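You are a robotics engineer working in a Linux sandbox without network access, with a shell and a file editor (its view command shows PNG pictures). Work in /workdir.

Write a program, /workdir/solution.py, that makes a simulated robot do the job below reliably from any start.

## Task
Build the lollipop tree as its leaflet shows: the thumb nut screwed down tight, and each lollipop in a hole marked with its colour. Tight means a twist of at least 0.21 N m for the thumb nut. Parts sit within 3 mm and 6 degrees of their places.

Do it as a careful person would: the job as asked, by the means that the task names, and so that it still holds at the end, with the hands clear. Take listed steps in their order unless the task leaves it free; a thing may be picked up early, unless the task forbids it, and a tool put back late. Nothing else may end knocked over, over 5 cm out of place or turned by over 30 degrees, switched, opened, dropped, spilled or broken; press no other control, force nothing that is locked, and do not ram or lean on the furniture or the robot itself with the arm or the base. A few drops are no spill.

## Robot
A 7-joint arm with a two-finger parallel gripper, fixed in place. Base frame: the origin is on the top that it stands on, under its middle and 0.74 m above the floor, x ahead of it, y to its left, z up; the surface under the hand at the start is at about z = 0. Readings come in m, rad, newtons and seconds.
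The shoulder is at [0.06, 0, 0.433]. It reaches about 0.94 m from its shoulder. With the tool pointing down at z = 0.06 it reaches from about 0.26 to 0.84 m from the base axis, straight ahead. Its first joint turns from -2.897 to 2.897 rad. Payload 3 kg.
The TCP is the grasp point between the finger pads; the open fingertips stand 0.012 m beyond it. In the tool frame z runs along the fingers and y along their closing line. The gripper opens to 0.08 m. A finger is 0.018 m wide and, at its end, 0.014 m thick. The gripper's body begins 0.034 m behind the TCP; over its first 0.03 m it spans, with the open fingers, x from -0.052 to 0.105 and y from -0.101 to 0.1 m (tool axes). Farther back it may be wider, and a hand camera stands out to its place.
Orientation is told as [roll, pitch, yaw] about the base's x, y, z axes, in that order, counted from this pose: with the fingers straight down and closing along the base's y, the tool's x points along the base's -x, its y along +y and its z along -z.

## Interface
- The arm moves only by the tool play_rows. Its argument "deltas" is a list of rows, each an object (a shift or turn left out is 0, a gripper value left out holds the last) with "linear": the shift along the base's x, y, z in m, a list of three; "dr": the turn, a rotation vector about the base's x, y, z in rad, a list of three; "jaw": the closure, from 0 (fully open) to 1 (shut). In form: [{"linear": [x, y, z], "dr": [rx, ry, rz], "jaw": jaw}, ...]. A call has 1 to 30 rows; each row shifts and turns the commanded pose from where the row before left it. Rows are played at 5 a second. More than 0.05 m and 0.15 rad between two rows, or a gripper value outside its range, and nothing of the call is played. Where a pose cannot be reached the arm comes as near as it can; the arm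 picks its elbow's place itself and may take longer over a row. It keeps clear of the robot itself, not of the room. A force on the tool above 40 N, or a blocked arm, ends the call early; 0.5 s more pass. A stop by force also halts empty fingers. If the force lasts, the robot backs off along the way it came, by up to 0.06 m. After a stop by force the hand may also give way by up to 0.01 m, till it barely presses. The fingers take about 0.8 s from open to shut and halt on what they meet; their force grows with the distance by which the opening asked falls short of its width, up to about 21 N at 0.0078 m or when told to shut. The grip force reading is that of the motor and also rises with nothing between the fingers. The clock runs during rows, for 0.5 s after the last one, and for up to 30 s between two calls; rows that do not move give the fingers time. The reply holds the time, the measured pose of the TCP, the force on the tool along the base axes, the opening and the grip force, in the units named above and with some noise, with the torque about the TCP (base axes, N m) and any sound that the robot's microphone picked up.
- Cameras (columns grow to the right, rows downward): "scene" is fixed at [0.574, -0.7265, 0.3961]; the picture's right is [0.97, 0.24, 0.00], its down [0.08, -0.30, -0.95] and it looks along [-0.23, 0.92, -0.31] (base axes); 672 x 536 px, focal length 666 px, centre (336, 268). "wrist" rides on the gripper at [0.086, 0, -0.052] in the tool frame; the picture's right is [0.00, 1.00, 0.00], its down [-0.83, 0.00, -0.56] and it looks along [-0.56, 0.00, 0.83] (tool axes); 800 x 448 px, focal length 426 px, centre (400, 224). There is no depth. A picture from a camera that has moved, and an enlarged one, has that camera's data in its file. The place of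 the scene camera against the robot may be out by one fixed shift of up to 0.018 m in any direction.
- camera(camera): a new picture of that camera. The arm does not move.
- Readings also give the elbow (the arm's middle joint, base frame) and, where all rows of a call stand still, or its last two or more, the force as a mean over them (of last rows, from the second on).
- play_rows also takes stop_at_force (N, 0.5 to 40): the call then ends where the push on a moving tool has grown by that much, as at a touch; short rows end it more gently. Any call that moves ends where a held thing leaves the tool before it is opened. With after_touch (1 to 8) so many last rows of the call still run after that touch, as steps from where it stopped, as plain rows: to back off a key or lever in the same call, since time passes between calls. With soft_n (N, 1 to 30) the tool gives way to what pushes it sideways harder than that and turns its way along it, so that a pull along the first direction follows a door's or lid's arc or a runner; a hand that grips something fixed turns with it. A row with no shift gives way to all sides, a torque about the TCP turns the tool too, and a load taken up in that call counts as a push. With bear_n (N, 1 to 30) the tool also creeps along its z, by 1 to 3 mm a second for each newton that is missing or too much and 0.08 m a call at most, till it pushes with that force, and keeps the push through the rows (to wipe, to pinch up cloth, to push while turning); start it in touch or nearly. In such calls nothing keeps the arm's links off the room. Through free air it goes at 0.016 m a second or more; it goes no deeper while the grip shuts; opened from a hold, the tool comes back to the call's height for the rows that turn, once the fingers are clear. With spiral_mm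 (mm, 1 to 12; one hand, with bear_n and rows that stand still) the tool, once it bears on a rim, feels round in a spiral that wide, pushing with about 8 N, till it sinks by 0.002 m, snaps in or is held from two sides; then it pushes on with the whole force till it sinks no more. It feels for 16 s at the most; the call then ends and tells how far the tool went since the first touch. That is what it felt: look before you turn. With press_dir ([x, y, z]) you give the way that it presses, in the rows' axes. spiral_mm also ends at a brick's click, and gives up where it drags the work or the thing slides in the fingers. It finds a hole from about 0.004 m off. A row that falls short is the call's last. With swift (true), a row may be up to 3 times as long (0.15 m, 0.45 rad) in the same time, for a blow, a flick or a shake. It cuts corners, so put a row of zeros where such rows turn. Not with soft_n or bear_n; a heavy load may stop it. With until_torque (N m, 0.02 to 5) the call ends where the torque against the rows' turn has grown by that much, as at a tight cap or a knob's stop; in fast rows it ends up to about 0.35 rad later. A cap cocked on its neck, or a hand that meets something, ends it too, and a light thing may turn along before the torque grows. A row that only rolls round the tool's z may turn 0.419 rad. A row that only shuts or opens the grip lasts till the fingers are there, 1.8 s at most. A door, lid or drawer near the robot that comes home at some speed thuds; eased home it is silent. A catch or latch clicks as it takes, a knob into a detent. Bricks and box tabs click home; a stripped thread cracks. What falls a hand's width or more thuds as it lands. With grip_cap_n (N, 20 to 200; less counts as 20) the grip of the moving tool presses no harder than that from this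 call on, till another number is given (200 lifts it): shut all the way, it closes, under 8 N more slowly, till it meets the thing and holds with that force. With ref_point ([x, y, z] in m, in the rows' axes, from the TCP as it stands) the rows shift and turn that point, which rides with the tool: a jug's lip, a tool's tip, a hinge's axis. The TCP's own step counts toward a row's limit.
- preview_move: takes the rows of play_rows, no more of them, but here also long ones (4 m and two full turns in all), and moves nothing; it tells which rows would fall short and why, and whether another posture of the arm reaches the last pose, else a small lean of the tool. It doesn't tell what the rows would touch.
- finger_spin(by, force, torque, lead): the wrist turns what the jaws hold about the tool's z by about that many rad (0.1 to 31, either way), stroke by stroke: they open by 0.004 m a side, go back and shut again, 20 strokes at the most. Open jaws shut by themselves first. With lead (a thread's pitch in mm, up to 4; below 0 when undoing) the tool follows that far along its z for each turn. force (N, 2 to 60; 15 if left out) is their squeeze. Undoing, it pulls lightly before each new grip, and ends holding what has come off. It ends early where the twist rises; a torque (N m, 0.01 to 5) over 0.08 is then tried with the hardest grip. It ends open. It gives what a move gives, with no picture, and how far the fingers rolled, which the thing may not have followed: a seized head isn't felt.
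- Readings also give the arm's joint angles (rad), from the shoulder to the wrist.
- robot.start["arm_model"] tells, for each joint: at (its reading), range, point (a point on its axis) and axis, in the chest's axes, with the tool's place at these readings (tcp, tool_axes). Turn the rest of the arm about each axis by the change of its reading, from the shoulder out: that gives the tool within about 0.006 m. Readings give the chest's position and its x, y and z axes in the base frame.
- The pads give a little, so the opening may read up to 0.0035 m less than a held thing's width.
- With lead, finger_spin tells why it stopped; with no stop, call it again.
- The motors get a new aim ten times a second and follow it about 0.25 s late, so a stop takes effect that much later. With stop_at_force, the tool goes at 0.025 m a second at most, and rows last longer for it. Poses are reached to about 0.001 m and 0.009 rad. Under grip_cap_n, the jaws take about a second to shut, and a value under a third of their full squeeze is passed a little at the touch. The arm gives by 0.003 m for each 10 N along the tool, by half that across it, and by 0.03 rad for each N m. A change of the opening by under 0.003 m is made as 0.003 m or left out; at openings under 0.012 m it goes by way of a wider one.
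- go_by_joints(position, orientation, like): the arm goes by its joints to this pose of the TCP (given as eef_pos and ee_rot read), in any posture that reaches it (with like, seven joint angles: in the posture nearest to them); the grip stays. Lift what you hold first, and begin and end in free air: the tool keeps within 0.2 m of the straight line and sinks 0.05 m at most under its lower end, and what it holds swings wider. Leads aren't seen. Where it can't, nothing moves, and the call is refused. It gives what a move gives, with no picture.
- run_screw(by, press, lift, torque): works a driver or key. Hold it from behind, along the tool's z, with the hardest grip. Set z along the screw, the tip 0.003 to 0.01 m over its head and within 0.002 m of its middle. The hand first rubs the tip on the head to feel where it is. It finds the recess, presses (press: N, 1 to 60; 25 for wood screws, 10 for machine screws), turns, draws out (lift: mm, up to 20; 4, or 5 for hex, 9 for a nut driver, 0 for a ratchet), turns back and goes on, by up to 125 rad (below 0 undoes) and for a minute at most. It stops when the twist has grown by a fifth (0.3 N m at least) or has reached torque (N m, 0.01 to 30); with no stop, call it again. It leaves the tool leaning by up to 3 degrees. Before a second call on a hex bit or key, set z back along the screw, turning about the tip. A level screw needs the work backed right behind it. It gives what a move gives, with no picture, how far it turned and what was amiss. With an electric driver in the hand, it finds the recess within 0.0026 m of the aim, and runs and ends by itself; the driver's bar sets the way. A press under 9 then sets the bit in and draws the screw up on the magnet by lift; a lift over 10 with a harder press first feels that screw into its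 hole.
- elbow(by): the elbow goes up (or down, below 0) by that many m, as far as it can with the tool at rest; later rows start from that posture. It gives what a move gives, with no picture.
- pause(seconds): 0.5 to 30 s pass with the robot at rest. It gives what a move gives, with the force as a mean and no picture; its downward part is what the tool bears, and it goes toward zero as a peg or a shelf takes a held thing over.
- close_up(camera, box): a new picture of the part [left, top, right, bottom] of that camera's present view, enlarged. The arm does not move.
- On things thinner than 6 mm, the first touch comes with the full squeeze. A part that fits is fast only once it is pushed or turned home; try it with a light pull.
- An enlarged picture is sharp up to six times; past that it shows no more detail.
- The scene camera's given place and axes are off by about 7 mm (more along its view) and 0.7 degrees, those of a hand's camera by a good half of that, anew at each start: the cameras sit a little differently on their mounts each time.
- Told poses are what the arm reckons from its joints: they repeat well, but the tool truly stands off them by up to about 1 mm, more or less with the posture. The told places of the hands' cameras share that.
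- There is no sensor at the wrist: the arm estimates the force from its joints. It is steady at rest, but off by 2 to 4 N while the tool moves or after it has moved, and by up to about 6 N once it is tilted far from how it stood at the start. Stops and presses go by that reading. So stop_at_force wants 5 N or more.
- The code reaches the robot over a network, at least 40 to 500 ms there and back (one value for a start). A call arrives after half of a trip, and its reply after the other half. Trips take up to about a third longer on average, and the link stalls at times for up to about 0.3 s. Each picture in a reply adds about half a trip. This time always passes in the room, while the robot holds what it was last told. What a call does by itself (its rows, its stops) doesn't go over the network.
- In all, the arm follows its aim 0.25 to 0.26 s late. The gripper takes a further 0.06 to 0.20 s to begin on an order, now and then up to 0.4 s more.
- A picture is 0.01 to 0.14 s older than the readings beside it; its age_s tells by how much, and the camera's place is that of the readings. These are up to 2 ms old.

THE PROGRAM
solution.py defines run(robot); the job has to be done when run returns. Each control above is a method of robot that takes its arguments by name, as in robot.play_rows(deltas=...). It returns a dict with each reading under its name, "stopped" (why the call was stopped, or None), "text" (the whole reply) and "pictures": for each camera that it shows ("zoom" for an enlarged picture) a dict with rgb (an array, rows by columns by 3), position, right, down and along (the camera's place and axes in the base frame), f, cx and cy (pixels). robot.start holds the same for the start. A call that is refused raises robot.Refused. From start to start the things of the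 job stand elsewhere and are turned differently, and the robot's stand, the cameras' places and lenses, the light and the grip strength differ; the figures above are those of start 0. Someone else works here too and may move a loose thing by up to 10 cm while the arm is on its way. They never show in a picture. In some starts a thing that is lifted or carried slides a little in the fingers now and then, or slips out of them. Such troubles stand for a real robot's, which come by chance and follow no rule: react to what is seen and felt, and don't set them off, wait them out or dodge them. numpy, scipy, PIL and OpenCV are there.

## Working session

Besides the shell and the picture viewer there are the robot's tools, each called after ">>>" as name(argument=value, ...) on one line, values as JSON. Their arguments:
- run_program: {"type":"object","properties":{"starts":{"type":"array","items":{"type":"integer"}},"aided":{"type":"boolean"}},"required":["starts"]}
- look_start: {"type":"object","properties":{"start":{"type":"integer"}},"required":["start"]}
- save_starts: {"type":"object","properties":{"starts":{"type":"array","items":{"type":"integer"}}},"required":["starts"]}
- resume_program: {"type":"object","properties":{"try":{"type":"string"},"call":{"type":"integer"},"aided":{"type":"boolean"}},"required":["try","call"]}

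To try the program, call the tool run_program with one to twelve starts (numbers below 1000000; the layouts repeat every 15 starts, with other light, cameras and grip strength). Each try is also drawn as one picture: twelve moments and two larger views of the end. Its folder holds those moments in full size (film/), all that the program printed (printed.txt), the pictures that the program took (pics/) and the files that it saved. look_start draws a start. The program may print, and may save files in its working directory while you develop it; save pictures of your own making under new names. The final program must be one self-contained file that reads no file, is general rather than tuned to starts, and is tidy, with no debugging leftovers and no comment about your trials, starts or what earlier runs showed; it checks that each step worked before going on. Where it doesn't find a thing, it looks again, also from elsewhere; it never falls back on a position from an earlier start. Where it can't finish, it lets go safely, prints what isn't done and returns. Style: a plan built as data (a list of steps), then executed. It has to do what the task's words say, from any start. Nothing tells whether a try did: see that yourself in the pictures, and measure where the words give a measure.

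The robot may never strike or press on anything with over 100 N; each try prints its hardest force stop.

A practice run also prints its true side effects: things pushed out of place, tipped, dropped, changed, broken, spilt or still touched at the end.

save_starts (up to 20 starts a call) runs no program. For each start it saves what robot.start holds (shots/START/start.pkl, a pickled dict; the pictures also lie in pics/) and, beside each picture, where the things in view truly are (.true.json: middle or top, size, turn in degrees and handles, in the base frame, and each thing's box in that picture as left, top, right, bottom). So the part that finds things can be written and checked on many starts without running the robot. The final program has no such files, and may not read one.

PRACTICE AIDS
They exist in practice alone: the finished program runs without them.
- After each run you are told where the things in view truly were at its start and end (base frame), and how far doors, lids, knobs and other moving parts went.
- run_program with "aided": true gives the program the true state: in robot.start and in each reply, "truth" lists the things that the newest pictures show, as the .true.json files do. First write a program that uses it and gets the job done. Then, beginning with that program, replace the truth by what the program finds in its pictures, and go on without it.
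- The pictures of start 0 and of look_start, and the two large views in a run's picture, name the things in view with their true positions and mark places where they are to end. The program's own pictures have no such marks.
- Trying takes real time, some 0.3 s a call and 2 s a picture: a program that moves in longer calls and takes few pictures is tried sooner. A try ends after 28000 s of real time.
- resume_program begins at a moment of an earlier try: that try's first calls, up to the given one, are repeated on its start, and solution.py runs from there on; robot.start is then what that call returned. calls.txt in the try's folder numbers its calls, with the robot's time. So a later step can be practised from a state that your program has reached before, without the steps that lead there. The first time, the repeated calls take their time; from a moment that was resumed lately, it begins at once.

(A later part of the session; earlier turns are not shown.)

```bash
cd /workdir; cat src/a_head.py src/b_arm.py
```

```text
"""Builds the lollipop tree: two tiers on the post, the thumb nut, then twelve lollipops."""
from collections import Counter
from contextlib import contextmanager, suppress
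from dataclasses import dataclass, field, replace
from functools import lru_cache, partial
from itertools import accumulate, islice, pairwise, product
from typing import Callable

import cv2
import numpy as np
from scipy.spatial.transform import Rotation

UP = np.array([0.0, 0.0, 1.0])
rad = np.radians


class Trouble(Exception):
    """An attempt did not work out."""


class NoWay(Trouble):
    """No free way was found for a move."""


def need(means, what):
    if not means:
        raise NoWay(f"there is no way to {what}")
    return means


# ---------------------------------------------------------------- the kit (metres)

FOOT_RADIUS, FOOT_THICKNESS, COLLAR_RADIUS, COLLAR_TOP = 0.066, 0.016, 0.022, 0.035
POST_SIDE, POST_SHOULDER, STUD_TOP = 0.014, 0.141, 0.158
DISC_THICKNESS, MARK_RADIUS = 0.0195, 0.010
NUT_RADIUS, NUT_MIDDLE, NUT_SEAT = 0.0165, 0.013, 0.145
BORE_RADIUS, THREAD_LENGTH, THREAD_PITCH_MM = 0.004, 0.0075, 1.25
NUT_PROFILE = (0.011, 0.0), (0.0156, 0.007), (0.0156, 0.0201), (0.0108, 0.0252)
HEAD_RADIUS, BELT_RADIUS, STICK_RADIUS, STICK_REACH = 0.0127, 0.0134, 0.0019, 0.0805
HEAD_HEIGHT, HOLE_DEPTH, TWIST = 0.0129, 0.016, ((0.003, 0.0175), (0.0062, 0.0255))
BLOCK_LENGTH, BLOCK_HEIGHT, BLOCK_PITCH = 0.22, 0.028, 0.055
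BLOCK_WIDTHS = {"wide block": 0.11, "long block": 0.055}
SHEET_WIDTH, SHEET_LENGTH, SHEET_SLOPE, SHEET_DEPTH = 0.42, 0.297, rad(62), 0.195
BENCH_SIDE = 0.58
SHEET_ROWS, SHEET_COLUMNS = (0.0, 0.008, 0.094, 0.181, 0.268, 0.297), (-0.21, -0.2, -0.067, 0.067, 0.2, 0.21)


@dataclass(frozen=True)
class TierKind:
    radius: float
    height: float
    hub: float
    ring: float
    seat: float
    marks: tuple  # colour and angle from a flat of the square bore


LOLLIPOP_COLOURS = ("green", "red", "yellow")
TIERS = {
    "large tier": TierKind(0.09, 0.06, 0.017, 0.077, 0.035,
                           tuple(("yellow" if k % 2 else "red", k * np.pi / 4) for k in range(8))),
    "small tier": TierKind(0.05, 0.05, 0.016, 0.038, 0.095,
                           tuple(("green", k * np.pi / 4) for k in (1, 3, 5, 7))),
}


# ---------------------------------------------------------------- small geometry

def norm(v):
    return np.linalg.norm(v, axis=-1)


def unit(v):
    return v / norm(v)[..., None]


def heading(angle):
    return np.stack([np.cos(angle), np.sin(angle), np.zeros_like(angle)], -1)


def bearing(v):
    return np.arctan2(v[..., 1], v[..., 0])


def wrap(angle, period=2 * np.pi):
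    return (angle + period / 2) % period - period / 2


def at_height(point, z):
    return np.array([point[0], point[1], z])


def turn_about(axis, angle):
    angle = np.asarray(angle, float)
    i, j = (axis + 1) % 3, (axis + 2) % 3
    matrix = np.zeros(angle.shape + (3, 3))
    matrix[..., axis, axis] = 1
    matrix[..., i, i] = matrix[..., j, j] = np.cos(angle)
    matrix[..., j, i] = np.sin(angle)
    matrix[..., i, j] = -matrix[..., j, i]
    return matrix


def rx(angle):
    return turn_about(0, angle)


def ry(angle):
    return turn_about(1, angle)


def rz(angle):
    return turn_about(2, angle)


def turned(vector):
    return Rotation.from_rotvec(vector).as_matrix()


def turn_between(start, end):
    return Rotation.from_matrix(end @ np.swapaxes(start, -1, -2)).as_rotvec()


def swing(a, b):
    """The least rotation that takes unit vector a to unit vector b."""
    axis = np.cross(a, b)
    return turned(axis / np.maximum(norm(axis), 1e-9)[..., None]
                  * np.arctan2(norm(axis), (a * b).sum(-1))[..., None])


def spins(degrees):
    return rad(np.arange(0, 360, degrees))


def grid(*axes):
    return [a.ravel() for a in np.meshgrid(*axes, indexing="ij")]


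# ---------------------------------------------------------------- the arm's kinematics

DOWN = np.diag([-1.0, 1.0, -1.0])
SHOULDER = np.array([0.06, 0.0, 0.433])
UPPER_ARM, FOREARM, ELBOW_OFFSET, WRIST_OFFSET, TOOL_LENGTH = 0.316, 0.384, 0.0825, 0.088, 0.207
LINKS = ((0, 0, 0), (0, 0, -1), (0, UPPER_ARM, 1), (ELBOW_OFFSET, 0, 1),
         (-ELBOW_OFFSET, FOREARM, -1), (0, 0, 1), (WRIST_OFFSET, 0, 1))
JOINT_SIGN = np.array([1, 1, 1, -1, 1, -1, 1.0])
JOINT_ZERO = np.array([0, 0, 0, 0, 0, np.pi, np.pi / 4])
JOINT_LOW = np.array([-2.862, -1.727, -2.862, 0.5, -2.862, -0.575, -3.647])
JOINT_HIGH = np.array([2.862, 1.727, 2.862, 3.036, 2.862, 3.124, 2.076])
FLANGE_TURN = 0.75 * np.pi
DRAWN_IN = np.array([-0.3, 0.0, 2.5, 0.0, 0.94])  # joints 2 to 6 with the hand high and near, pointing down


def link_frames(q):
    """Place and axes of the seven links and of the tool, for any number of postures."""
    angles = np.asarray(q, float) * JOINT_SIGN + JOINT_ZERO
    axes = np.broadcast_to(np.eye(3), angles.shape[:-1] + (3, 3))
    place, frames = SHOULDER, []
    for k, (across, along, twist) in enumerate(LINKS):
        place = place + across * axes[..., 0]
        axes = axes @ rx(twist * np.pi / 2)
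        place = place + along * axes[..., 2]
        axes = axes @ rz(angles[..., k])
        frames.append((place, axes))
    return frames + [(place + TOOL_LENGTH * axes[..., 2], axes @ rz(FLANGE_TURN))]


def tool_pose(q):
    return link_frames(q)[-1]


def joint_room(q):
    return np.minimum(q - JOINT_LOW, JOINT_HIGH - q).min(-1)


def inverse_kinematics(places, axes, samples=48):
    """Postures that reach the tool poses, over a sweep of the last joint, and whose pose each is."""
    last = np.linspace(JOINT_LOW[6] + 0.08, JOINT_HIGH[6] - 0.08, samples) + JOINT_ZERO[6]
    owner, t7 = grid(np.arange(len(places)), last)
    link6 = axes[owner] @ rz(-FLANGE_TURN - t7) @ rx(-np.pi / 2)
    to_shoulder = SHOULDER - places[owner] + TOOL_LENGTH * axes[owner, :, 2] + WRIST_OFFSET * link6[..., 0]
    upper, fore = np.hypot(ELBOW_OFFSET, UPPER_ARM), np.hypot(ELBOW_OFFSET, FOREARM)
    cosine = (upper ** 2 + fore ** 2 - norm(to_shoulder) ** 2) / (2 * upper * fore)
    t4 = (np.arccos(np.clip(cosine, -1, 1)) + np.arctan2(-UPPER_ARM, -ELBOW_OFFSET)
          - np.arctan2(FOREARM, -ELBOW_OFFSET))
    x4 = ELBOW_OFFSET * (1 - np.cos(t4)) - UPPER_ARM * np.sin(t4)
    y4 = ELBOW_OFFSET * np.sin(t4) - UPPER_ARM * np.cos(t4) - FOREARM
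    v6 = np.einsum("nji,nj->ni", link6, to_shoulder)
    keep = (np.abs(cosine) < 1) & (np.abs(v6[:, 2]) < np.abs(x4))
    owner, t7, link6, t4, x4, y4, v6 = (a[keep] for a in (owner, t7, link6, t4, x4, y4, v6))
    angle, found = np.arcsin(v6[:, 2] / x4), []
    for t5 in (angle, wrap(np.pi - angle)):
        t6 = (np.arctan2(y4, x4 * np.cos(t5)) - bearing(v6) + 1) % (2 * np.pi) - 1
        link3 = link6 @ rz(-t6) @ ry(-t5) @ rz(-t4) @ rx(-np.pi / 2)
        t1, t2 = bearing(link3[:, :, 2]), np.arccos(np.clip(link3[:, 2, 2], -1, 1))
        t3 = np.arctan2(link3[:, 2, 1], -link3[:, 2, 0])
        for shoulder in ((t1, t2, t3), (wrap(t1 + np.pi), -t2, wrap(t3 + np.pi))):
            found.append(np.stack([*shoulder, t4, t5, t6, t7], -1))
    q = (np.concatenate(found) - JOINT_ZERO) * JOINT_SIGN
    keep = joint_room(q) > 0.01
    return q[keep], np.tile(owner, 4)[keep]


def jacobian(frames):
    """How the tool shifts and, weighed as a length, turns with each joint."""
    hinges = np.stack([axes[..., 2] for _, axes in frames[:7]], -2) * JOINT_SIGN[:, None]
    levers = np.stack([frames[-1][0] - place for place, _ in frames[:7]], -2)
    return np.swapaxes(np.concatenate([np.cross(hinges, levers), 0.3 * hinges], -1), -1, -2)


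def force_noise(q):
    """Newtons by which the felt force errs for a newton metre in the joints; large near a singular posture."""
    matrix = jacobian(link_frames(q))
    spread = np.linalg.inv(matrix @ np.swapaxes(matrix, -1, -2) + 1e-7 * np.eye(6))
    return np.sqrt(np.trace(spread[..., :3, :3], axis1=-2, axis2=-1))


def settle(q, place, axes):
    """The posture near q that reaches a nearby tool pose, as the arm would track it, or None."""
    q = np.array(q, float)
    for _ in range(12):
        frames = link_frames(q)
        error = np.concatenate([place - frames[-1][0], 0.3 * turn_between(frames[-1][1], axes)])
        if norm(error) < 1e-4:
            return q
        matrix = jacobian(frames)
        matrix[:, np.minimum(q - JOINT_LOW, JOINT_HIGH - q) < 0.005] *= 0.05
        step = matrix.T @ np.linalg.solve(matrix @ matrix.T + 1e-5 * np.eye(6), error)
        q = np.clip(q + step / max(1.0, np.abs(step).max() / 0.3), JOINT_LOW, JOINT_HIGH)
    return None


def track(q, places, axes):
    """Postures along straight tool moves through the places, or None where the arm cannot follow."""
    postures, here = [np.array(q, float)], tool_pose(q)[0]
    for there in places:
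        for place in np.linspace(here, there, int(norm(there - here) / 0.012) + 2)[1:]:
            q = settle(postures[-1], place, axes)
            if q is None or np.abs(q - postures[-1]).max() > 0.25:
                return None
            postures.append(q)
        here = there
    return np.array(postures)


def awkwardness(q):
    """A cost that grows near joint limits, with a stretched or swung-out elbow and a flipped wrist."""
    room = np.minimum(q - JOINT_LOW, JOINT_HIGH - q)
    return ((np.maximum(0, 1 - room / 0.3) ** 2).sum(-1) + 0.12 * q[..., 2] ** 2 + 0.04 * q[..., 4] ** 2
            + np.maximum(0, 0.9 - q[..., 3]) + np.maximum(0, -0.5 - q[..., 1]))


# ---------------------------------------------------------------- shapes and clearances

def span(x, y, z, axes=np.eye(3)):
    """A box from its extents: middle, half sizes and axes."""
    extents = np.array([x, y, z], float)
    return extents.mean(1), np.abs(extents[:, 1] - extents[:, 0]) / 2, axes


def placed(box, place, axes):
    return place + axes @ box[0], box[1], axes @ box[2]


def box_edges(box, step):
    middle, half, axes = box
    points = [np.insert(np.array(corner, float), k, t)
              for k in range(3) for corner in product((-1, 1), repeat=2)
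              for t in np.linspace(-1, 1, int(2 * half[k] / step) + 2)]
    return middle + (np.unique(points, axis=0) * half) @ axes.T


def balls_at(points, radius):
    points = np.reshape(points, (-1, 3))
    return np.column_stack([points, np.broadcast_to(radius, len(points))])


def box_distance(points, box):
    """Signed distance to a box; points are columns."""
    middle, half, axes = (np.float32(a) for a in box)
    over = np.abs(axes.T @ points - (middle @ axes)[:, None]) - half[:, None]
    return np.sqrt((np.maximum(over, 0) ** 2).sum(0)) + np.minimum(over.max(0), 0)


def drum_distance(points, drum):
    """Signed distance to an upright cylinder; points are columns."""
    x, y, radius, bottom, top = np.float32(drum)
    side = np.sqrt((points[0] - x) ** 2 + (points[1] - y) ** 2) - radius
    end = np.abs(points[2] - (bottom + top) / 2) - (top - bottom) / 2
    return np.sqrt(np.maximum(side, 0) ** 2 + np.maximum(end, 0) ** 2) + np.minimum(np.maximum(side, end), 0)


def columns(points):
    return np.ascontiguousarray(np.reshape(points, (-1, 3)).T, np.float32)


def carried(places, axes, points):
    """Points given in a frame, for each of that frame's poses."""
    return places[..., None, :] + points @ np.swapaxes(axes, -1, -2)


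@dataclass
class Shape:
    """Bulky parts as boxes and upright cylinders; thin parts and edges as balls."""
    boxes: list = field(default_factory=list)
    drums: list = field(default_factory=list)
    balls: np.ndarray = field(default_factory=lambda: np.zeros((0, 4)))

    def __add__(self, other):
        return Shape(self.boxes + other.boxes, self.drums + other.drums, np.vstack([self.balls, other.balls]))

    @staticmethod
    def edged(*boxes):
        return Shape(list(boxes), balls=balls_at(np.vstack([box_edges(box, 0.012) for box in boxes]), 0.0))

    def grown(self, margin):
        return Shape([(middle, half + margin, axes) for middle, half, axes in self.boxes],
                     [np.add(drum, (0, 0, margin, -margin, margin)) for drum in self.drums],
                     self.balls + (0, 0, 0, margin))

    def widened(self, margin):
        """Where its cylinders can be after a shift over the table."""
        return Shape(drums=[np.add(drum, (0, 0, margin, 0, 0)) for drum in self.drums])

    def around(self, point, reach, lowest=0.0):
        """The parts within reach of a point, without the balls below a height."""
        column = columns(point)
        return Shape([b for b in self.boxes if box_distance(column, b)[0] < reach],
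                     [d for d in self.drums if drum_distance(column, d)[0] < reach],
                     self.balls[(norm(self.balls[:, :3] - point) < reach) & (self.balls[:, 2] >= lowest)])

    def solid_distance(self, points):
        column = columns(points)
        least = np.ones(column.shape[1], np.float32)
        for box in self.boxes:
            least = np.minimum(least, box_distance(column, box))
        for drum in self.drums:
            least = np.minimum(least, drum_distance(column, drum))
        return least.reshape(np.shape(points)[:-1])

    def hides(self, eyes, points):
        """Whether a bulky part stands between eyes and points."""
        shares = np.linspace(0, 1, 40)[1:, None] ** 1.5
        lines = points[..., None, :] + shares * (eyes - points)[..., None, :]
        return (self.solid_distance(lines) < 0).any(-1)

    def distance(self, points):
        least = self.solid_distance(points)
        if len(self.balls):
            column, middles = columns(points), np.float32(self.balls[:, :3])
            squares = (middles ** 2).sum(1)[:, None] - 2 * middles @ column + (column ** 2).sum(0)
            gaps = np.sqrt(np.maximum(squares, 0)) - np.float32(self.balls[:, 3:])
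            least = np.minimum(least, gaps.min(0).reshape(least.shape))
        return least


HAND_BOXES = (
    span((-0.021, 0.021), (-0.102, 0.102), (-0.05, -0.034)),
    span((-0.027, 0.027), (-0.103, 0.103), (-0.07, -0.05)),
    span((-0.032, 0.032), (-0.103, 0.103), (-0.106, -0.07)),
    span((-0.033, 0.033), (-0.092, 0.102), (-0.145, -0.106)),
    span((-0.052, -0.02), (-0.016, 0.016), (-0.081, -0.044)),
    span((0.03, 0.08), (-0.005, 0.005), (-0.096, -0.074)),
    span((0.078, 0.104), (-0.013, 0.013), (-0.078, -0.052), ry(rad(-34.2))),
)
HAND_POINTS = np.vstack([box_edges(box, 0.035) for box in HAND_BOXES])
HAND_MARGIN, ARM_MARGIN = 0.002, 0.012
FINGER_REACH = 0.012
LINK_BALLS = {
    2: np.array([(0, 0, -0.1, 0.06), (0.08, 0.06, 0, 0.058), (0.08, 0.02, 0, 0.058)]),
    3: np.array([(0, 0, 0.02, 0.058), (0, 0, 0.06, 0.058), (-0.08, 0.095, 0, 0.06)]),
    4: np.array([(0, 0, -0.22, 0.06), (0, 0.04, -0.18, 0.052), (0, 0.08, -0.13, 0.036),
                 (0, 0.085, -0.08, 0.036), (0, 0.055, 0, 0.058), (0, 0.08, 0, 0.055)]),
    5: np.array([(0, 0, 0, 0.058), (0.044, 0, 0, 0.056), (0.088, 0.035, 0, 0.054), (0.088, -0.015, 0, 0.054)]),
    6: np.array([(0, 0, 0.075, 0.048)]),
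}
PLATE = span((-0.197, 0.148), (-0.131, 0.214), (0.064, 0.1))
PLATE_RIM = box_edges(PLATE, 0.012)
STAND = Shape([PLATE, span((-0.095, 0.07), (-0.098, 0.096), (0.1, 0.125))],
              [(0, 0, 0.125, 0, 0.064), (0.06, 0, 0.076, 0.1, 0.17), (0.0, 0, 0.09, 0.1, 0.19),
               (0.06, 0, 0.066, 0.17, 0.24), (0.06, 0, 0.06, 0.24, 0.433)],
              balls_at(PLATE_RIM[PLATE_RIM[:, 0] > -0.1], 0.0))
POLE = Shape(drums=[(-0.162, 0.169, 0.045, 0.1, 1.6)])
OWN_BODY = STAND.grown(0.011) + POLE  # with the distance that the robot keeps from itself


@lru_cache(64)
def finger_boxes(gap):
    return [box for side in (1, -1) for box in (
        span((-0.009, 0.009), (side * gap / 2, side * (gap / 2 + 0.0145)), (-0.012, FINGER_REACH)),
        span((-0.0105, 0.0105), (side * (gap / 2 + 0.005), side * (gap / 2 + 0.026)), (-0.034, -0.014)))]


@lru_cache(64)
def finger_points(gap):
    return np.vstack([box_edges(box, 0.013) for box in finger_boxes(gap)])


def hand_height(places, axes, gap):
    """Least height of the hand over the table, for many tool poses."""
    body, fingers = ((axes[:, 2] @ points.T).min(1) for points in (HAND_POINTS, finger_points(gap)))
    return places[:, 2] + np.minimum(body - HAND_MARGIN, fingers)


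def hand_clearance(room, places, axes, gap):
    """Least distance of the hand from the room, for many tool poses."""
    if len(places) > 500:
        return np.concatenate([hand_clearance(room, places[k:k + 500], axes[k:k + 500], gap)
                               for k in range(0, len(places), 500)])
    least = np.ones(len(places))
    local = (room.balls[:, :3] - places[:, None]) @ axes
    for boxes, points, margin in ((HAND_BOXES, HAND_POINTS, HAND_MARGIN), (finger_boxes(gap), finger_points(gap), 0.0)):
        gaps = room.solid_distance(carried(places, axes, points)).min(1)
        if len(room.balls):
            gaps = np.minimum(gaps, (Shape(list(boxes)).solid_distance(local) - room.balls[:, 3]).min(1))
        least = np.minimum(least, gaps - margin)
    return least


def load_clearance(room, places, axes, load):
    """Distance from the room and the table of each ball that the hand carries (given in the tool's frame)."""
    middles = carried(places, axes, load[:, :3])
    return np.minimum(room.distance(middles), middles[..., 2]) - load[:, 3]


def arm_clearance(room, q):
    """Least distance of the arm's links from the room, and of its wrist and hand from its own body."""
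    frames = link_frames(q)
    middles = np.concatenate([carried(*frames[k], b[:, :3]) for k, b in LINK_BALLS.items()], 1)
    radii = np.concatenate([b[:, 3] for b in LINK_BALLS.values()])
    gaps = np.minimum((room + POLE).distance(middles), middles[..., 2]) - radii - ARM_MARGIN
    outer = len(LINK_BALLS[2]) + len(LINK_BALLS[3])
    points = np.concatenate([middles[:, outer:], carried(*frames[-1], HAND_POINTS[::3])], 1)
    sizes = np.concatenate([radii[outer:], np.full(len(HAND_POINTS[::3]), 0.006)])
    own, offsets = STAND.solid_distance(points), points - SHOULDER
    own[:, len(LINK_BALLS[4]):len(radii) - outer] -= 0.016
    for link, low, high in ((1, -0.07, 0.07), (2, 0.0, 0.15)):
        axis = frames[link][1][:, None, :, 2]
        along = np.clip((offsets * axis).sum(-1), low, high)
        own = np.minimum(own, norm(offsets - along[..., None] * axis) - 0.074)
    return gaps.min(1), (own - sizes).min(1)


def clearance(room, q, gap, load=None):
    """Least distance of the whole arm, and its load, from everything."""
    places, axes = tool_pose(q)
    gaps, own = arm_clearance(room, q)
    room = room + OWN_BODY
    found = [gaps, 3 * own, hand_clearance(room, places, axes, gap), hand_height(places, axes, gap)]
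    return np.min(found + ([] if load is None else [load_clearance(room, places, axes, load).min(1)]), 0)


def best_postures(room, places, axes, near=None):
    """For each tool pose the handiest clear posture and its cost (infinite where there is none)."""
    q, owner = inverse_kinematics(places, axes, 48 if len(places) > 50 else 96)
    best, costs = np.zeros((len(places), 7)), np.full(len(places), np.inf)
    cost = awkwardness(q) + (0 if near is None else 0.12 * np.abs(q - near).max(1))
    order = np.lexsort((cost, owner))
    rank = np.arange(len(order)) - np.searchsorted(owner[order], owner[order])
    for low, high in ((0, 4), (4, 16), (16, 200)):
        batch = order[(rank >= low) & (rank < high) & (cost[order] < costs[owner[order]] - 0.5)]
        if len(batch):
            gaps, own = arm_clearance(room, q[batch])
            total = (cost[batch] + np.maximum(0, 1 - gaps / 0.03) ** 2 + 2 * np.maximum(0, 1 - own / 0.03) ** 2
                     + np.clip(force_noise(q[batch]) / 10 - 0.9, 0, 3))
            for k in np.flatnonzero((gaps > 0) & (own > 0.003)):
                if total[k] < costs[owner[batch[k]]]:
                    costs[owner[batch[k]]], best[owner[batch[k]]] = total[k], q[batch[k]]
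    return best, costs


def find_route(room, start, goal, gap, load=None):
    """Postures between which straight joint moves stay clear, the goal last; None if there are none."""
    ends = np.array([start, goal])
    end_room = np.minimum(clearance(room, ends, gap, load), 0.025) - 0.002

    def clear(a, b):
        q = np.linspace(a, b, int(np.abs(b - a).max() / 0.035) + 3)
        places = tool_pose(q)[0]
        if (places[:, 2].min() < places[[0, -1], 2].min() - 0.03
                or norm(places - np.linspace(places[0], places[-1], len(q))).max() > 0.15):
            if np.abs(b - a).max() < 0.4:
                return None
            halves = clear(a, (a + b) / 2), clear((a + b) / 2, b)
            return None if None in halves else halves[0] + [(a + b) / 2] + halves[1]
        from_ends = np.abs(q[:, None] - ends).max(-1)
        needed = np.minimum(0.025, (end_room + 0.04 * np.maximum(0, from_ends - 0.1)).min(1))
        for part in (slice(3, None, 6), slice(None)):
            if len(q[part]) and (clearance(room, q[part], gap, load) < needed[part]).any():
                return None
        return []

    direct = clear(start, goal)
    if direct is not None:
        return direct + [goal]
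    rng, nodes = np.random.default_rng(0), [start, goal]
    for q in ends:
        place, axes = tool_pose(q)
        for rise in (0.06, 0.14, 0.24):
            path = track(q, [place + rise * UP], axes)
            nodes += [] if path is None else [path[-1]]
        nearby = np.clip(q + rng.normal(0, 0.18, (80, 7)), JOINT_LOW + 0.05, JOINT_HIGH - 0.05)
        nodes += list(nearby[np.argsort(-clearance(room, nearby, gap, load))[:6]])
    blocked, edges = {(0, 1)}, {}
    for spread in (0.0, 0.15, 0.3, 0.6):
        shares = np.clip(rng.uniform(-0.2, 1.2, (120, 2)), 0, 1)[:, [0, 0, 0, 0, 1, 1, 1]]
        trial = start + shares * (goal - start)
        trial[:, 1:6] += rng.uniform(0, 1, (len(trial), 2))[:, [0, 0, 0, 1, 1]] * (DRAWN_IN - trial[:, 1:6])
        trial = np.clip(trial + rng.normal(0, spread, trial.shape), JOINT_LOW + 0.1, JOINT_HIGH - 0.1)
        trial = trial[(tool_pose(trial)[0][:, 2] > 0.2) & (trial[:, 1] > -0.7)]
        nodes += list(trial[clearance(room, trial, gap, load) > 0.04][:25])
        steps = np.array(nodes)[:, None] - np.array(nodes)
        lengths = np.abs(steps).max(-1) + 0.2 * norm(steps) + 0.5
        for _ in range(120):
            for i, j in blocked:
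                lengths[i, j] = lengths[j, i] = np.inf
            chain = shortest_chain(lengths)
            if chain is None:
                break
            for i, j in pairwise(chain):
                if (i, j) not in edges:
                    edges[i, j] = clear(nodes[i], nodes[j])
                if edges[i, j] is None:
                    blocked.add((i, j))
                    break
            else:
                return [q for i, j in pairwise(chain) for q in edges[i, j] + [nodes[j]]]
    return None


def shortest_chain(lengths):
    """The cheapest chain of nodes from node 0 to node 1."""
    cost, before = lengths[0].copy(), np.zeros(len(lengths), int)
    for _ in range(5):
        through = cost[:, None] + lengths
        better = through.min(0) < cost
        cost[better], before[better] = through.min(0)[better], through.argmin(0)[better]
    if np.isinf(cost[1]):
        return None
    chain = [1]
    while chain[0] != 0:
        chain.insert(0, before[chain[0]])
    return chain
```

```bash
cd /workdir; cat src/c_robot.py src/g_bench.py
```

```text
# ---------------------------------------------------------------- driving the robot

OPEN_GAP = 0.08


def floats(values):
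    return [float(v) for v in values]


@dataclass(frozen=True)
class Reading:
    """The hand's pose, the joint angles and the opening, as the robot tells them."""
    place: np.ndarray
    axes: np.ndarray
    q: np.ndarray
    gap: float

    @staticmethod
    def of(reply):
        return Reading(np.array(reply["eef_pos"]), Rotation.from_euler("xyz", reply["ee_rot"]).as_matrix() @ DOWN,
                       np.array(reply["joint angles"]), reply["finger_gap"])


@dataclass(frozen=True)
class ArmErrors:
    """What has to be added to told heights to count them from the table, and to told joint angles."""
    level: float = 0.0
    zeros: np.ndarray = field(default_factory=lambda: np.zeros(7))

    def corrected(self, place, axes, q):
        """Where something on the hand truly is that is told to be at a pose."""
        (told, true), (told_axes, true_axes) = tool_pose(np.array([q, q + self.zeros]))
        turn = true_axes @ told_axes.T
        return true + turn @ (place - told) + self.level * UP, turn @ axes


class Arm:
    """The robot, with its readings and its commanded pose kept track of and corrected for its errors."""

    def __init__(self, robot):
        self.robot, self.reading = robot, Reading.of(robot.start)
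        self.allow_for(ArmErrors())

    def allow_for(self, errors):
        self.errors = errors
        self.note(self.reading)
        self.aim = self.place, self.axes

    def note(self, reading):
        self.reading, self.q, self.gap = reading, reading.q + self.errors.zeros, reading.gap
        self.place, self.axes = self.errors.corrected(reading.place, reading.axes, reading.q)

    def call(self, control, **arguments):
        try:
            reply = getattr(self.robot, control)(**arguments)
        except self.robot.Refused as refusal:
            raise Trouble(f"{control} was refused: {refusal}") from None
        if "eef_pos" in reply:
            self.note(Reading.of(reply))
        return reply

    def play(self, rows, **options):
        """Plays rows, and tells whether they were cut short."""
        reply = self.call("play_rows", deltas=rows, **options)
        for row in rows:
            self.aim = self.aim[0] + row.get("linear", 0), turned(row.get("dr", (0, 0, 0))) @ self.aim[1]
        cut = reply["stopped"] is not None or "out of reach" in reply["text"]
        if cut or "bear_n" in options:
            self.aim = self.place, self.axes
        return cut

    def move(self, places, axes=None, step=0.025, **options):
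        """Straight legs through the places, turning on the first; tells whether they were cut short."""
        rows, turn = [], np.zeros(3) if axes is None else turn_between(self.aim[1], axes)
        for shift in np.diff(np.vstack([self.aim[0], places]), axis=0):
            count = int(max(norm(shift) / step, norm(turn) / 0.1)) + 1
            rows += [{"linear": floats(shift / count), "dr": floats(turn / count)}] * count
            turn = np.zeros(3)
        return any(self.play(rows[k:k + 30], **options) for k in range(0, len(rows), 30))

    def grip(self, gap):
        self.play([{"jaw": float(np.clip(1 - gap / OPEN_GAP, 0, 1))}])

    def go(self, start, goal):
        """A straight move of the joints, made in shorter legs where a long one is refused."""
        length, told = np.abs(goal - start).max(), goal - self.errors.zeros
        place, axes = tool_pose(told)
        aim = self.errors.corrected(place, axes, told)
        if length < 1.4:
            try:
                reply = self.call("go_by_joints", position=floats(place), like=floats(told),
                                  orientation=floats(Rotation.from_matrix(axes @ DOWN).as_euler("xyz")))
            except Trouble:
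                if length < 0.3:
                    if self.move(*aim):
                        raise
                    return
            else:
                if reply["stopped"] is not None:
                    self.aim = self.place, self.axes
                    raise Trouble("the arm was stopped on its way")
                self.aim = aim
                return
        for leg in pairwise(np.linspace(start, goal, max(2, int(length / 1.2) + 1) + 1)):
            self.go(*leg)


# ---------------------------------------------------------------- the bench: what is known, and looking again

BUSY_SPACE = Shape([span((-2, 2), (-2, 2), (0, 0.2))])
OVERVIEW = ((-0.3, -0.36), (-0.3, -0.06), (0.03, -0.1), (0.36, -0.06), (0.36, -0.36), (0.03, -0.36))
INVENTORY = {"foot": 1, "nut": 1, "red": 4, "yellow": 4, "green": 4, **dict.fromkeys([*TIERS, *BLOCK_WIDTHS], 1)}


def camera_axes(azimuth, tilt, roll):
    """Axes of a camera that looks down, leaning by tilt so that it looks toward azimuth."""
    return rz(azimuth) @ ry(-tilt) @ rz(roll - azimuth) @ DOWN


class Bench:
    """The things on the table and in the hand, as last seen."""

    def __init__(self, robot):
        self.arm = Arm(robot)
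        self.camera = Camera(robot.start["pictures"]["wrist"], self.arm.reading)
        self.leaflet, self.things, self.surveys = None, [], 0
        self.held, self.holds = None, None  # the thing in the hand, in the tool's frame, and the kind of its hold
        self.way_out = None  # the places by which the hand gets clear from where it is
        self.setbacks = []  # the visits that did not work out
        self.cleared_at = self.handy_at = None  # where the foot stood when it had room round it, and was within reach
        self.known = self.checked = self.post_measured = self.screwed_down = self.nut_tight = False

    def named(self, name):
        return [thing for thing in self.things if thing.name == name]

    def find(self, name):
        if not self.named(name):
            raise Trouble(f"the {name} was not found")
        return self.named(name)[0]

    def room(self, *without):
        fixtures = leaflet_shape(*self.leaflet) if self.leaflet else Shape()
        return sum((thing.shape() for thing in self.things if thing not in without), fixtures)

    def on_post(self, thing):
        return any(norm((thing.place - foot.place)[:2]) < 0.006 for foot in self.named("foot"))

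    def mounted(self, name):
        return any(self.on_post(tier) and abs(tier.place[2] - tier.kind.seat) < 0.003 for tier in self.named(name))

    def holes(self, colour):
        return [(tier, k) for name in TIERS if self.mounted(name) for tier in self.named(name)
                for k, (mark, _) in enumerate(tier.holes()) if mark == colour]

    def planted(self, colour):
        """For each hole of the colour, the lollipop that stands in it, or None."""
        return [next((lollipop for lollipop in self.named(colour) if seated_in(tier.holes()[k][1], lollipop)), None)
                for tier, k in self.holes(colour)]

    def in_blocks(self):
        """The lollipops that stand in a block, each with its block."""
        return {lollipop: block for lollipop, block in product(self.things, self.things)
                if isinstance(lollipop, Lollipop) and isinstance(block, Block) and lollipop.upright
                and block.shape().solid_distance(lollipop.shank) < 0}

    def loose(self, *colours):
        return [lollipop for colour in colours for lollipop in self.named(colour)
                if lollipop not in [*self.planted(colour), *self.in_blocks()]]

    def route(self, goal):
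        """Postures on the way to a goal; as far as the ends allow, it keeps out of where things could be moved to."""
        arm, room, ends = self.arm, self.room(), np.array([self.arm.q, goal])
        load = None if self.held is None else self.held.shape().balls
        berths = [BUSY_SPACE] + [thing.shape().widened(margin) for thing in self.things
                                 if isinstance(thing, (Foot, Tier)) for margin in (0.1, 0.05)]
        berths = [berth for berth in berths if clearance(berth, ends, arm.gap, load).min() > 0.005]
        return ((berths and find_route(sum(berths, room), *ends, arm.gap, load))
                or need(find_route(room, *ends, arm.gap, load), "get there"))

    def travel(self, goal):
        """Goes to a posture, and plans anew where the arm takes another posture than the planned one on the way."""
        route, plans = self.route(goal), 1
        while route:
            q = route.pop(0)
            self.arm.go(self.arm.q, q)
            if route and plans < 4 and np.abs(self.arm.q - q).max() > 0.4:
                route, plans = self.route(goal), plans + 1

    def picture(self):
        picture = self.arm.call("camera", camera="wrist")["pictures"]["wrist"]
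        return View(self.camera, picture, self.arm.reading)

    def zoom(self, view, points):
        """An enlarged picture of the part of the present view that holds the points."""
        pixels = view.project(points)
        half = np.maximum((np.ptp(pixels, axis=0) / view.size).max() / 2, 1 / 12).clip(0, 0.5) * view.size
        middle = np.clip((pixels.min(0) + pixels.max(0)) / 2, half, view.size - half)
        box = [int(v) for v in np.concatenate([middle - half, middle + half])]
        picture = self.arm.call("close_up", camera="wrist", box=box)["pictures"]["zoom"]
        return View(self.camera, picture, view.reading)

    def look_at(self, target, distance, azimuth, tilt, roll, cost):
        """Takes a picture of the target from the handiest of the given sides, with the hand above everything."""
        room, axes = self.room() + BUSY_SPACE, camera_axes(azimuth, tilt, roll)
        places, tools = self.camera.hand_poses(target - np.reshape(distance, (-1, 1)) * axes[..., 2], axes)
        free = hand_clearance((room + OWN_BODY).around(target, 0.7, 0.1), places, tools, self.arm.gap) > 0.015
        order = np.argsort(np.where(free, cost, np.inf))[:min(200, free.sum())]
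        q, effort = best_postures(room, places[order], tools[order], self.arm.q)
        for k in np.argsort(effort + cost[order])[:min(4, np.isfinite(effort).sum())]:
            with suppress(NoWay):
                self.travel(q[k])
                return self.picture()
        raise NoWay("there is no free place to look from")

    def look_around(self):
        """Turns the hand on the spot, high over the table, until the leaflet is found."""
        arm, views = self.arm, []
        out = bearing(arm.place - SHOULDER)
        for reach, height in ((0.4, 0.46), (0.36, 0.56)):
            arm.move(at_height(SHOULDER + reach * heading(out), height), step=0.045)
            for wrist in (1.9, 0.63, -0.63, -1.9, -3.14):
                arm.go(arm.q, np.append(arm.q[:6], wrist))
                views.append(self.picture())
            self.camera.balance_on(views)
            with suppress(Trouble):
                self.leaflet = find_leaflet(views)
                return views
        raise Trouble("the leaflet was not found")

    def overview(self, slant):
        """Pictures that cover the table in front of the leaflet, from straight above or slanting toward the robot."""
        place, yaw = self.leaflet
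        azimuth, tilt, roll = grid(spins(45), rad([0, 10, 20, 30, 40]), yaw + spins(30))
        azimuth, tilt, roll = (a[(tilt > 0) | (azimuth == 0)] for a in (azimuth, tilt, roll))
        views, spots = [], [place + rz(yaw) @ (across, ahead, 0) for across, ahead in OVERVIEW]
        nearest = np.argmin(norm(np.array(spots) - self.arm.place)) if self.surveys else 0
        treetop = [foot.place + 0.1 * UP for foot in self.named("foot") if self.screwed_down]
        for target in spots[nearest:] + spots[:nearest] + treetop:
            sight = camera_axes(azimuth, tilt, roll)[..., 2]
            wanted = np.sin(slant) * heading(bearing(-target) + self.surveys % 3 - 1) - np.cos(slant) * UP
            hidden = STAND.hides(target - 0.44 * sight, target)
            cost = 2 * norm(sight - wanted) + 0.6 * np.abs(np.cos(roll - yaw)) + hidden
            with suppress(NoWay):
                views.append(self.look_at(target, 0.44, azimuth, tilt, roll, cost))
        return views

    def survey(self):
        """Finds all things afresh; while any is missing, looks from other sides too."""
        views = [] if self.leaflet else self.look_around()
        for slant in rad([0, 35]):
            views += self.overview(slant)
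            if not views:
                raise Trouble("the bench could not be looked at")
            if not self.surveys:
                self.leaflet = calibrate_on_bench(self.camera, views, self.leaflet)
                self.arm.allow_for(self.camera.arm_errors)
            self.surveys += 1
            self.things = find_things(views, self.leaflet, self.screwed_down)
            if all(len(self.named(name)) == count for name, count in INVENTORY.items()):
                return

    def look_closely(self, thing, target, radius):
        """Enlarged pictures of the thing's surroundings from three sides."""
        azimuth, tilt, roll = grid(spins(30), rad([20, 35]), spins(30))
        eyes = target - 0.39 * camera_axes(azimuth, tilt, roll)[..., 2]
        cost, views = 5.0 * (self.room(thing) + STAND).hides(eyes, target) - 4 * tilt, []
        for side in bearing(target) + rad([-120, 0, 120]):
            with suppress(NoWay):
                view = self.look_at(target, 0.39, azimuth, tilt, roll, cost + 1.5 * np.abs(wrap(azimuth - side)))
                views.append(self.zoom(view, target + circle(radius)))
        return views

    def inspect_nut(self, nut):
        """Notes how the loose nut lies."""
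        if views := self.look_closely(nut, nut.middle, 0.03):
            seen = find_lean(views, nut)
            nut.place, nut.axes = seen.place, seen.axes

    def look_again(self, thing, view, freedoms=None, reaches=NEAR):
        """The thing as the view shows it now; as it was where the view cannot tell."""
        room = self.room(thing).around(thing.place, 0.4) + STAND
        close = isinstance(thing, Lollipop) and view.depth(thing.place) < 0.25
        model = thing.taken_as(WholeLollipop) if close else thing
        sidelong = close and thing.upright and view.eye[2] < thing.place[2] + 0.06
        freedoms = freedoms or (FREE if sidelong else model.slides)
        fitted = fit(model, [view], freedoms, reaches, (0.004, 0.06))
        found, due = support(fitted, view, room)
        if isinstance(thing, Tier) and found > 0.2 * due:
            fitted = fit(fitted.taken_as(GlossyTier), [view], freedoms, FINE, (0.002, 0.03))
            found, due = support(fitted, view, room)
        if due < 16:
            return thing
        if found < 0.5 * due:
            raise Trouble(f"the {thing.title} is not where it was")
        return fitted.taken_as(type(thing))

    def move_tree(self, tier, moved):
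        """Moves the whole tree along with one of its tiers."""
        turn = rz(moved.yaw - tier.yaw)
        offset = at_height(moved.place - turn @ tier.place, 0)
        near = [thing for thing in self.things if norm((thing.place - tier.place)[:2]) < 0.095]
        for thing in self.named("foot") + [thing for thing in near if thing.place[2] > 0.03]:
            thing.place, thing.axes = offset + turn @ thing.place, turn @ thing.axes

    def follow_tree(self, tier, view):
        """Measures a mounted tier, and with it the whole tree."""
        fitted = self.look_again(tier, view, UPRIGHT, WIDE[1:])
        if abs(fitted.place[2] - tier.kind.seat) > 0.004:
            raise Trouble(f"the {tier.name} is not in its seat")
        self.move_tree(tier, fitted)
        return fitted
```

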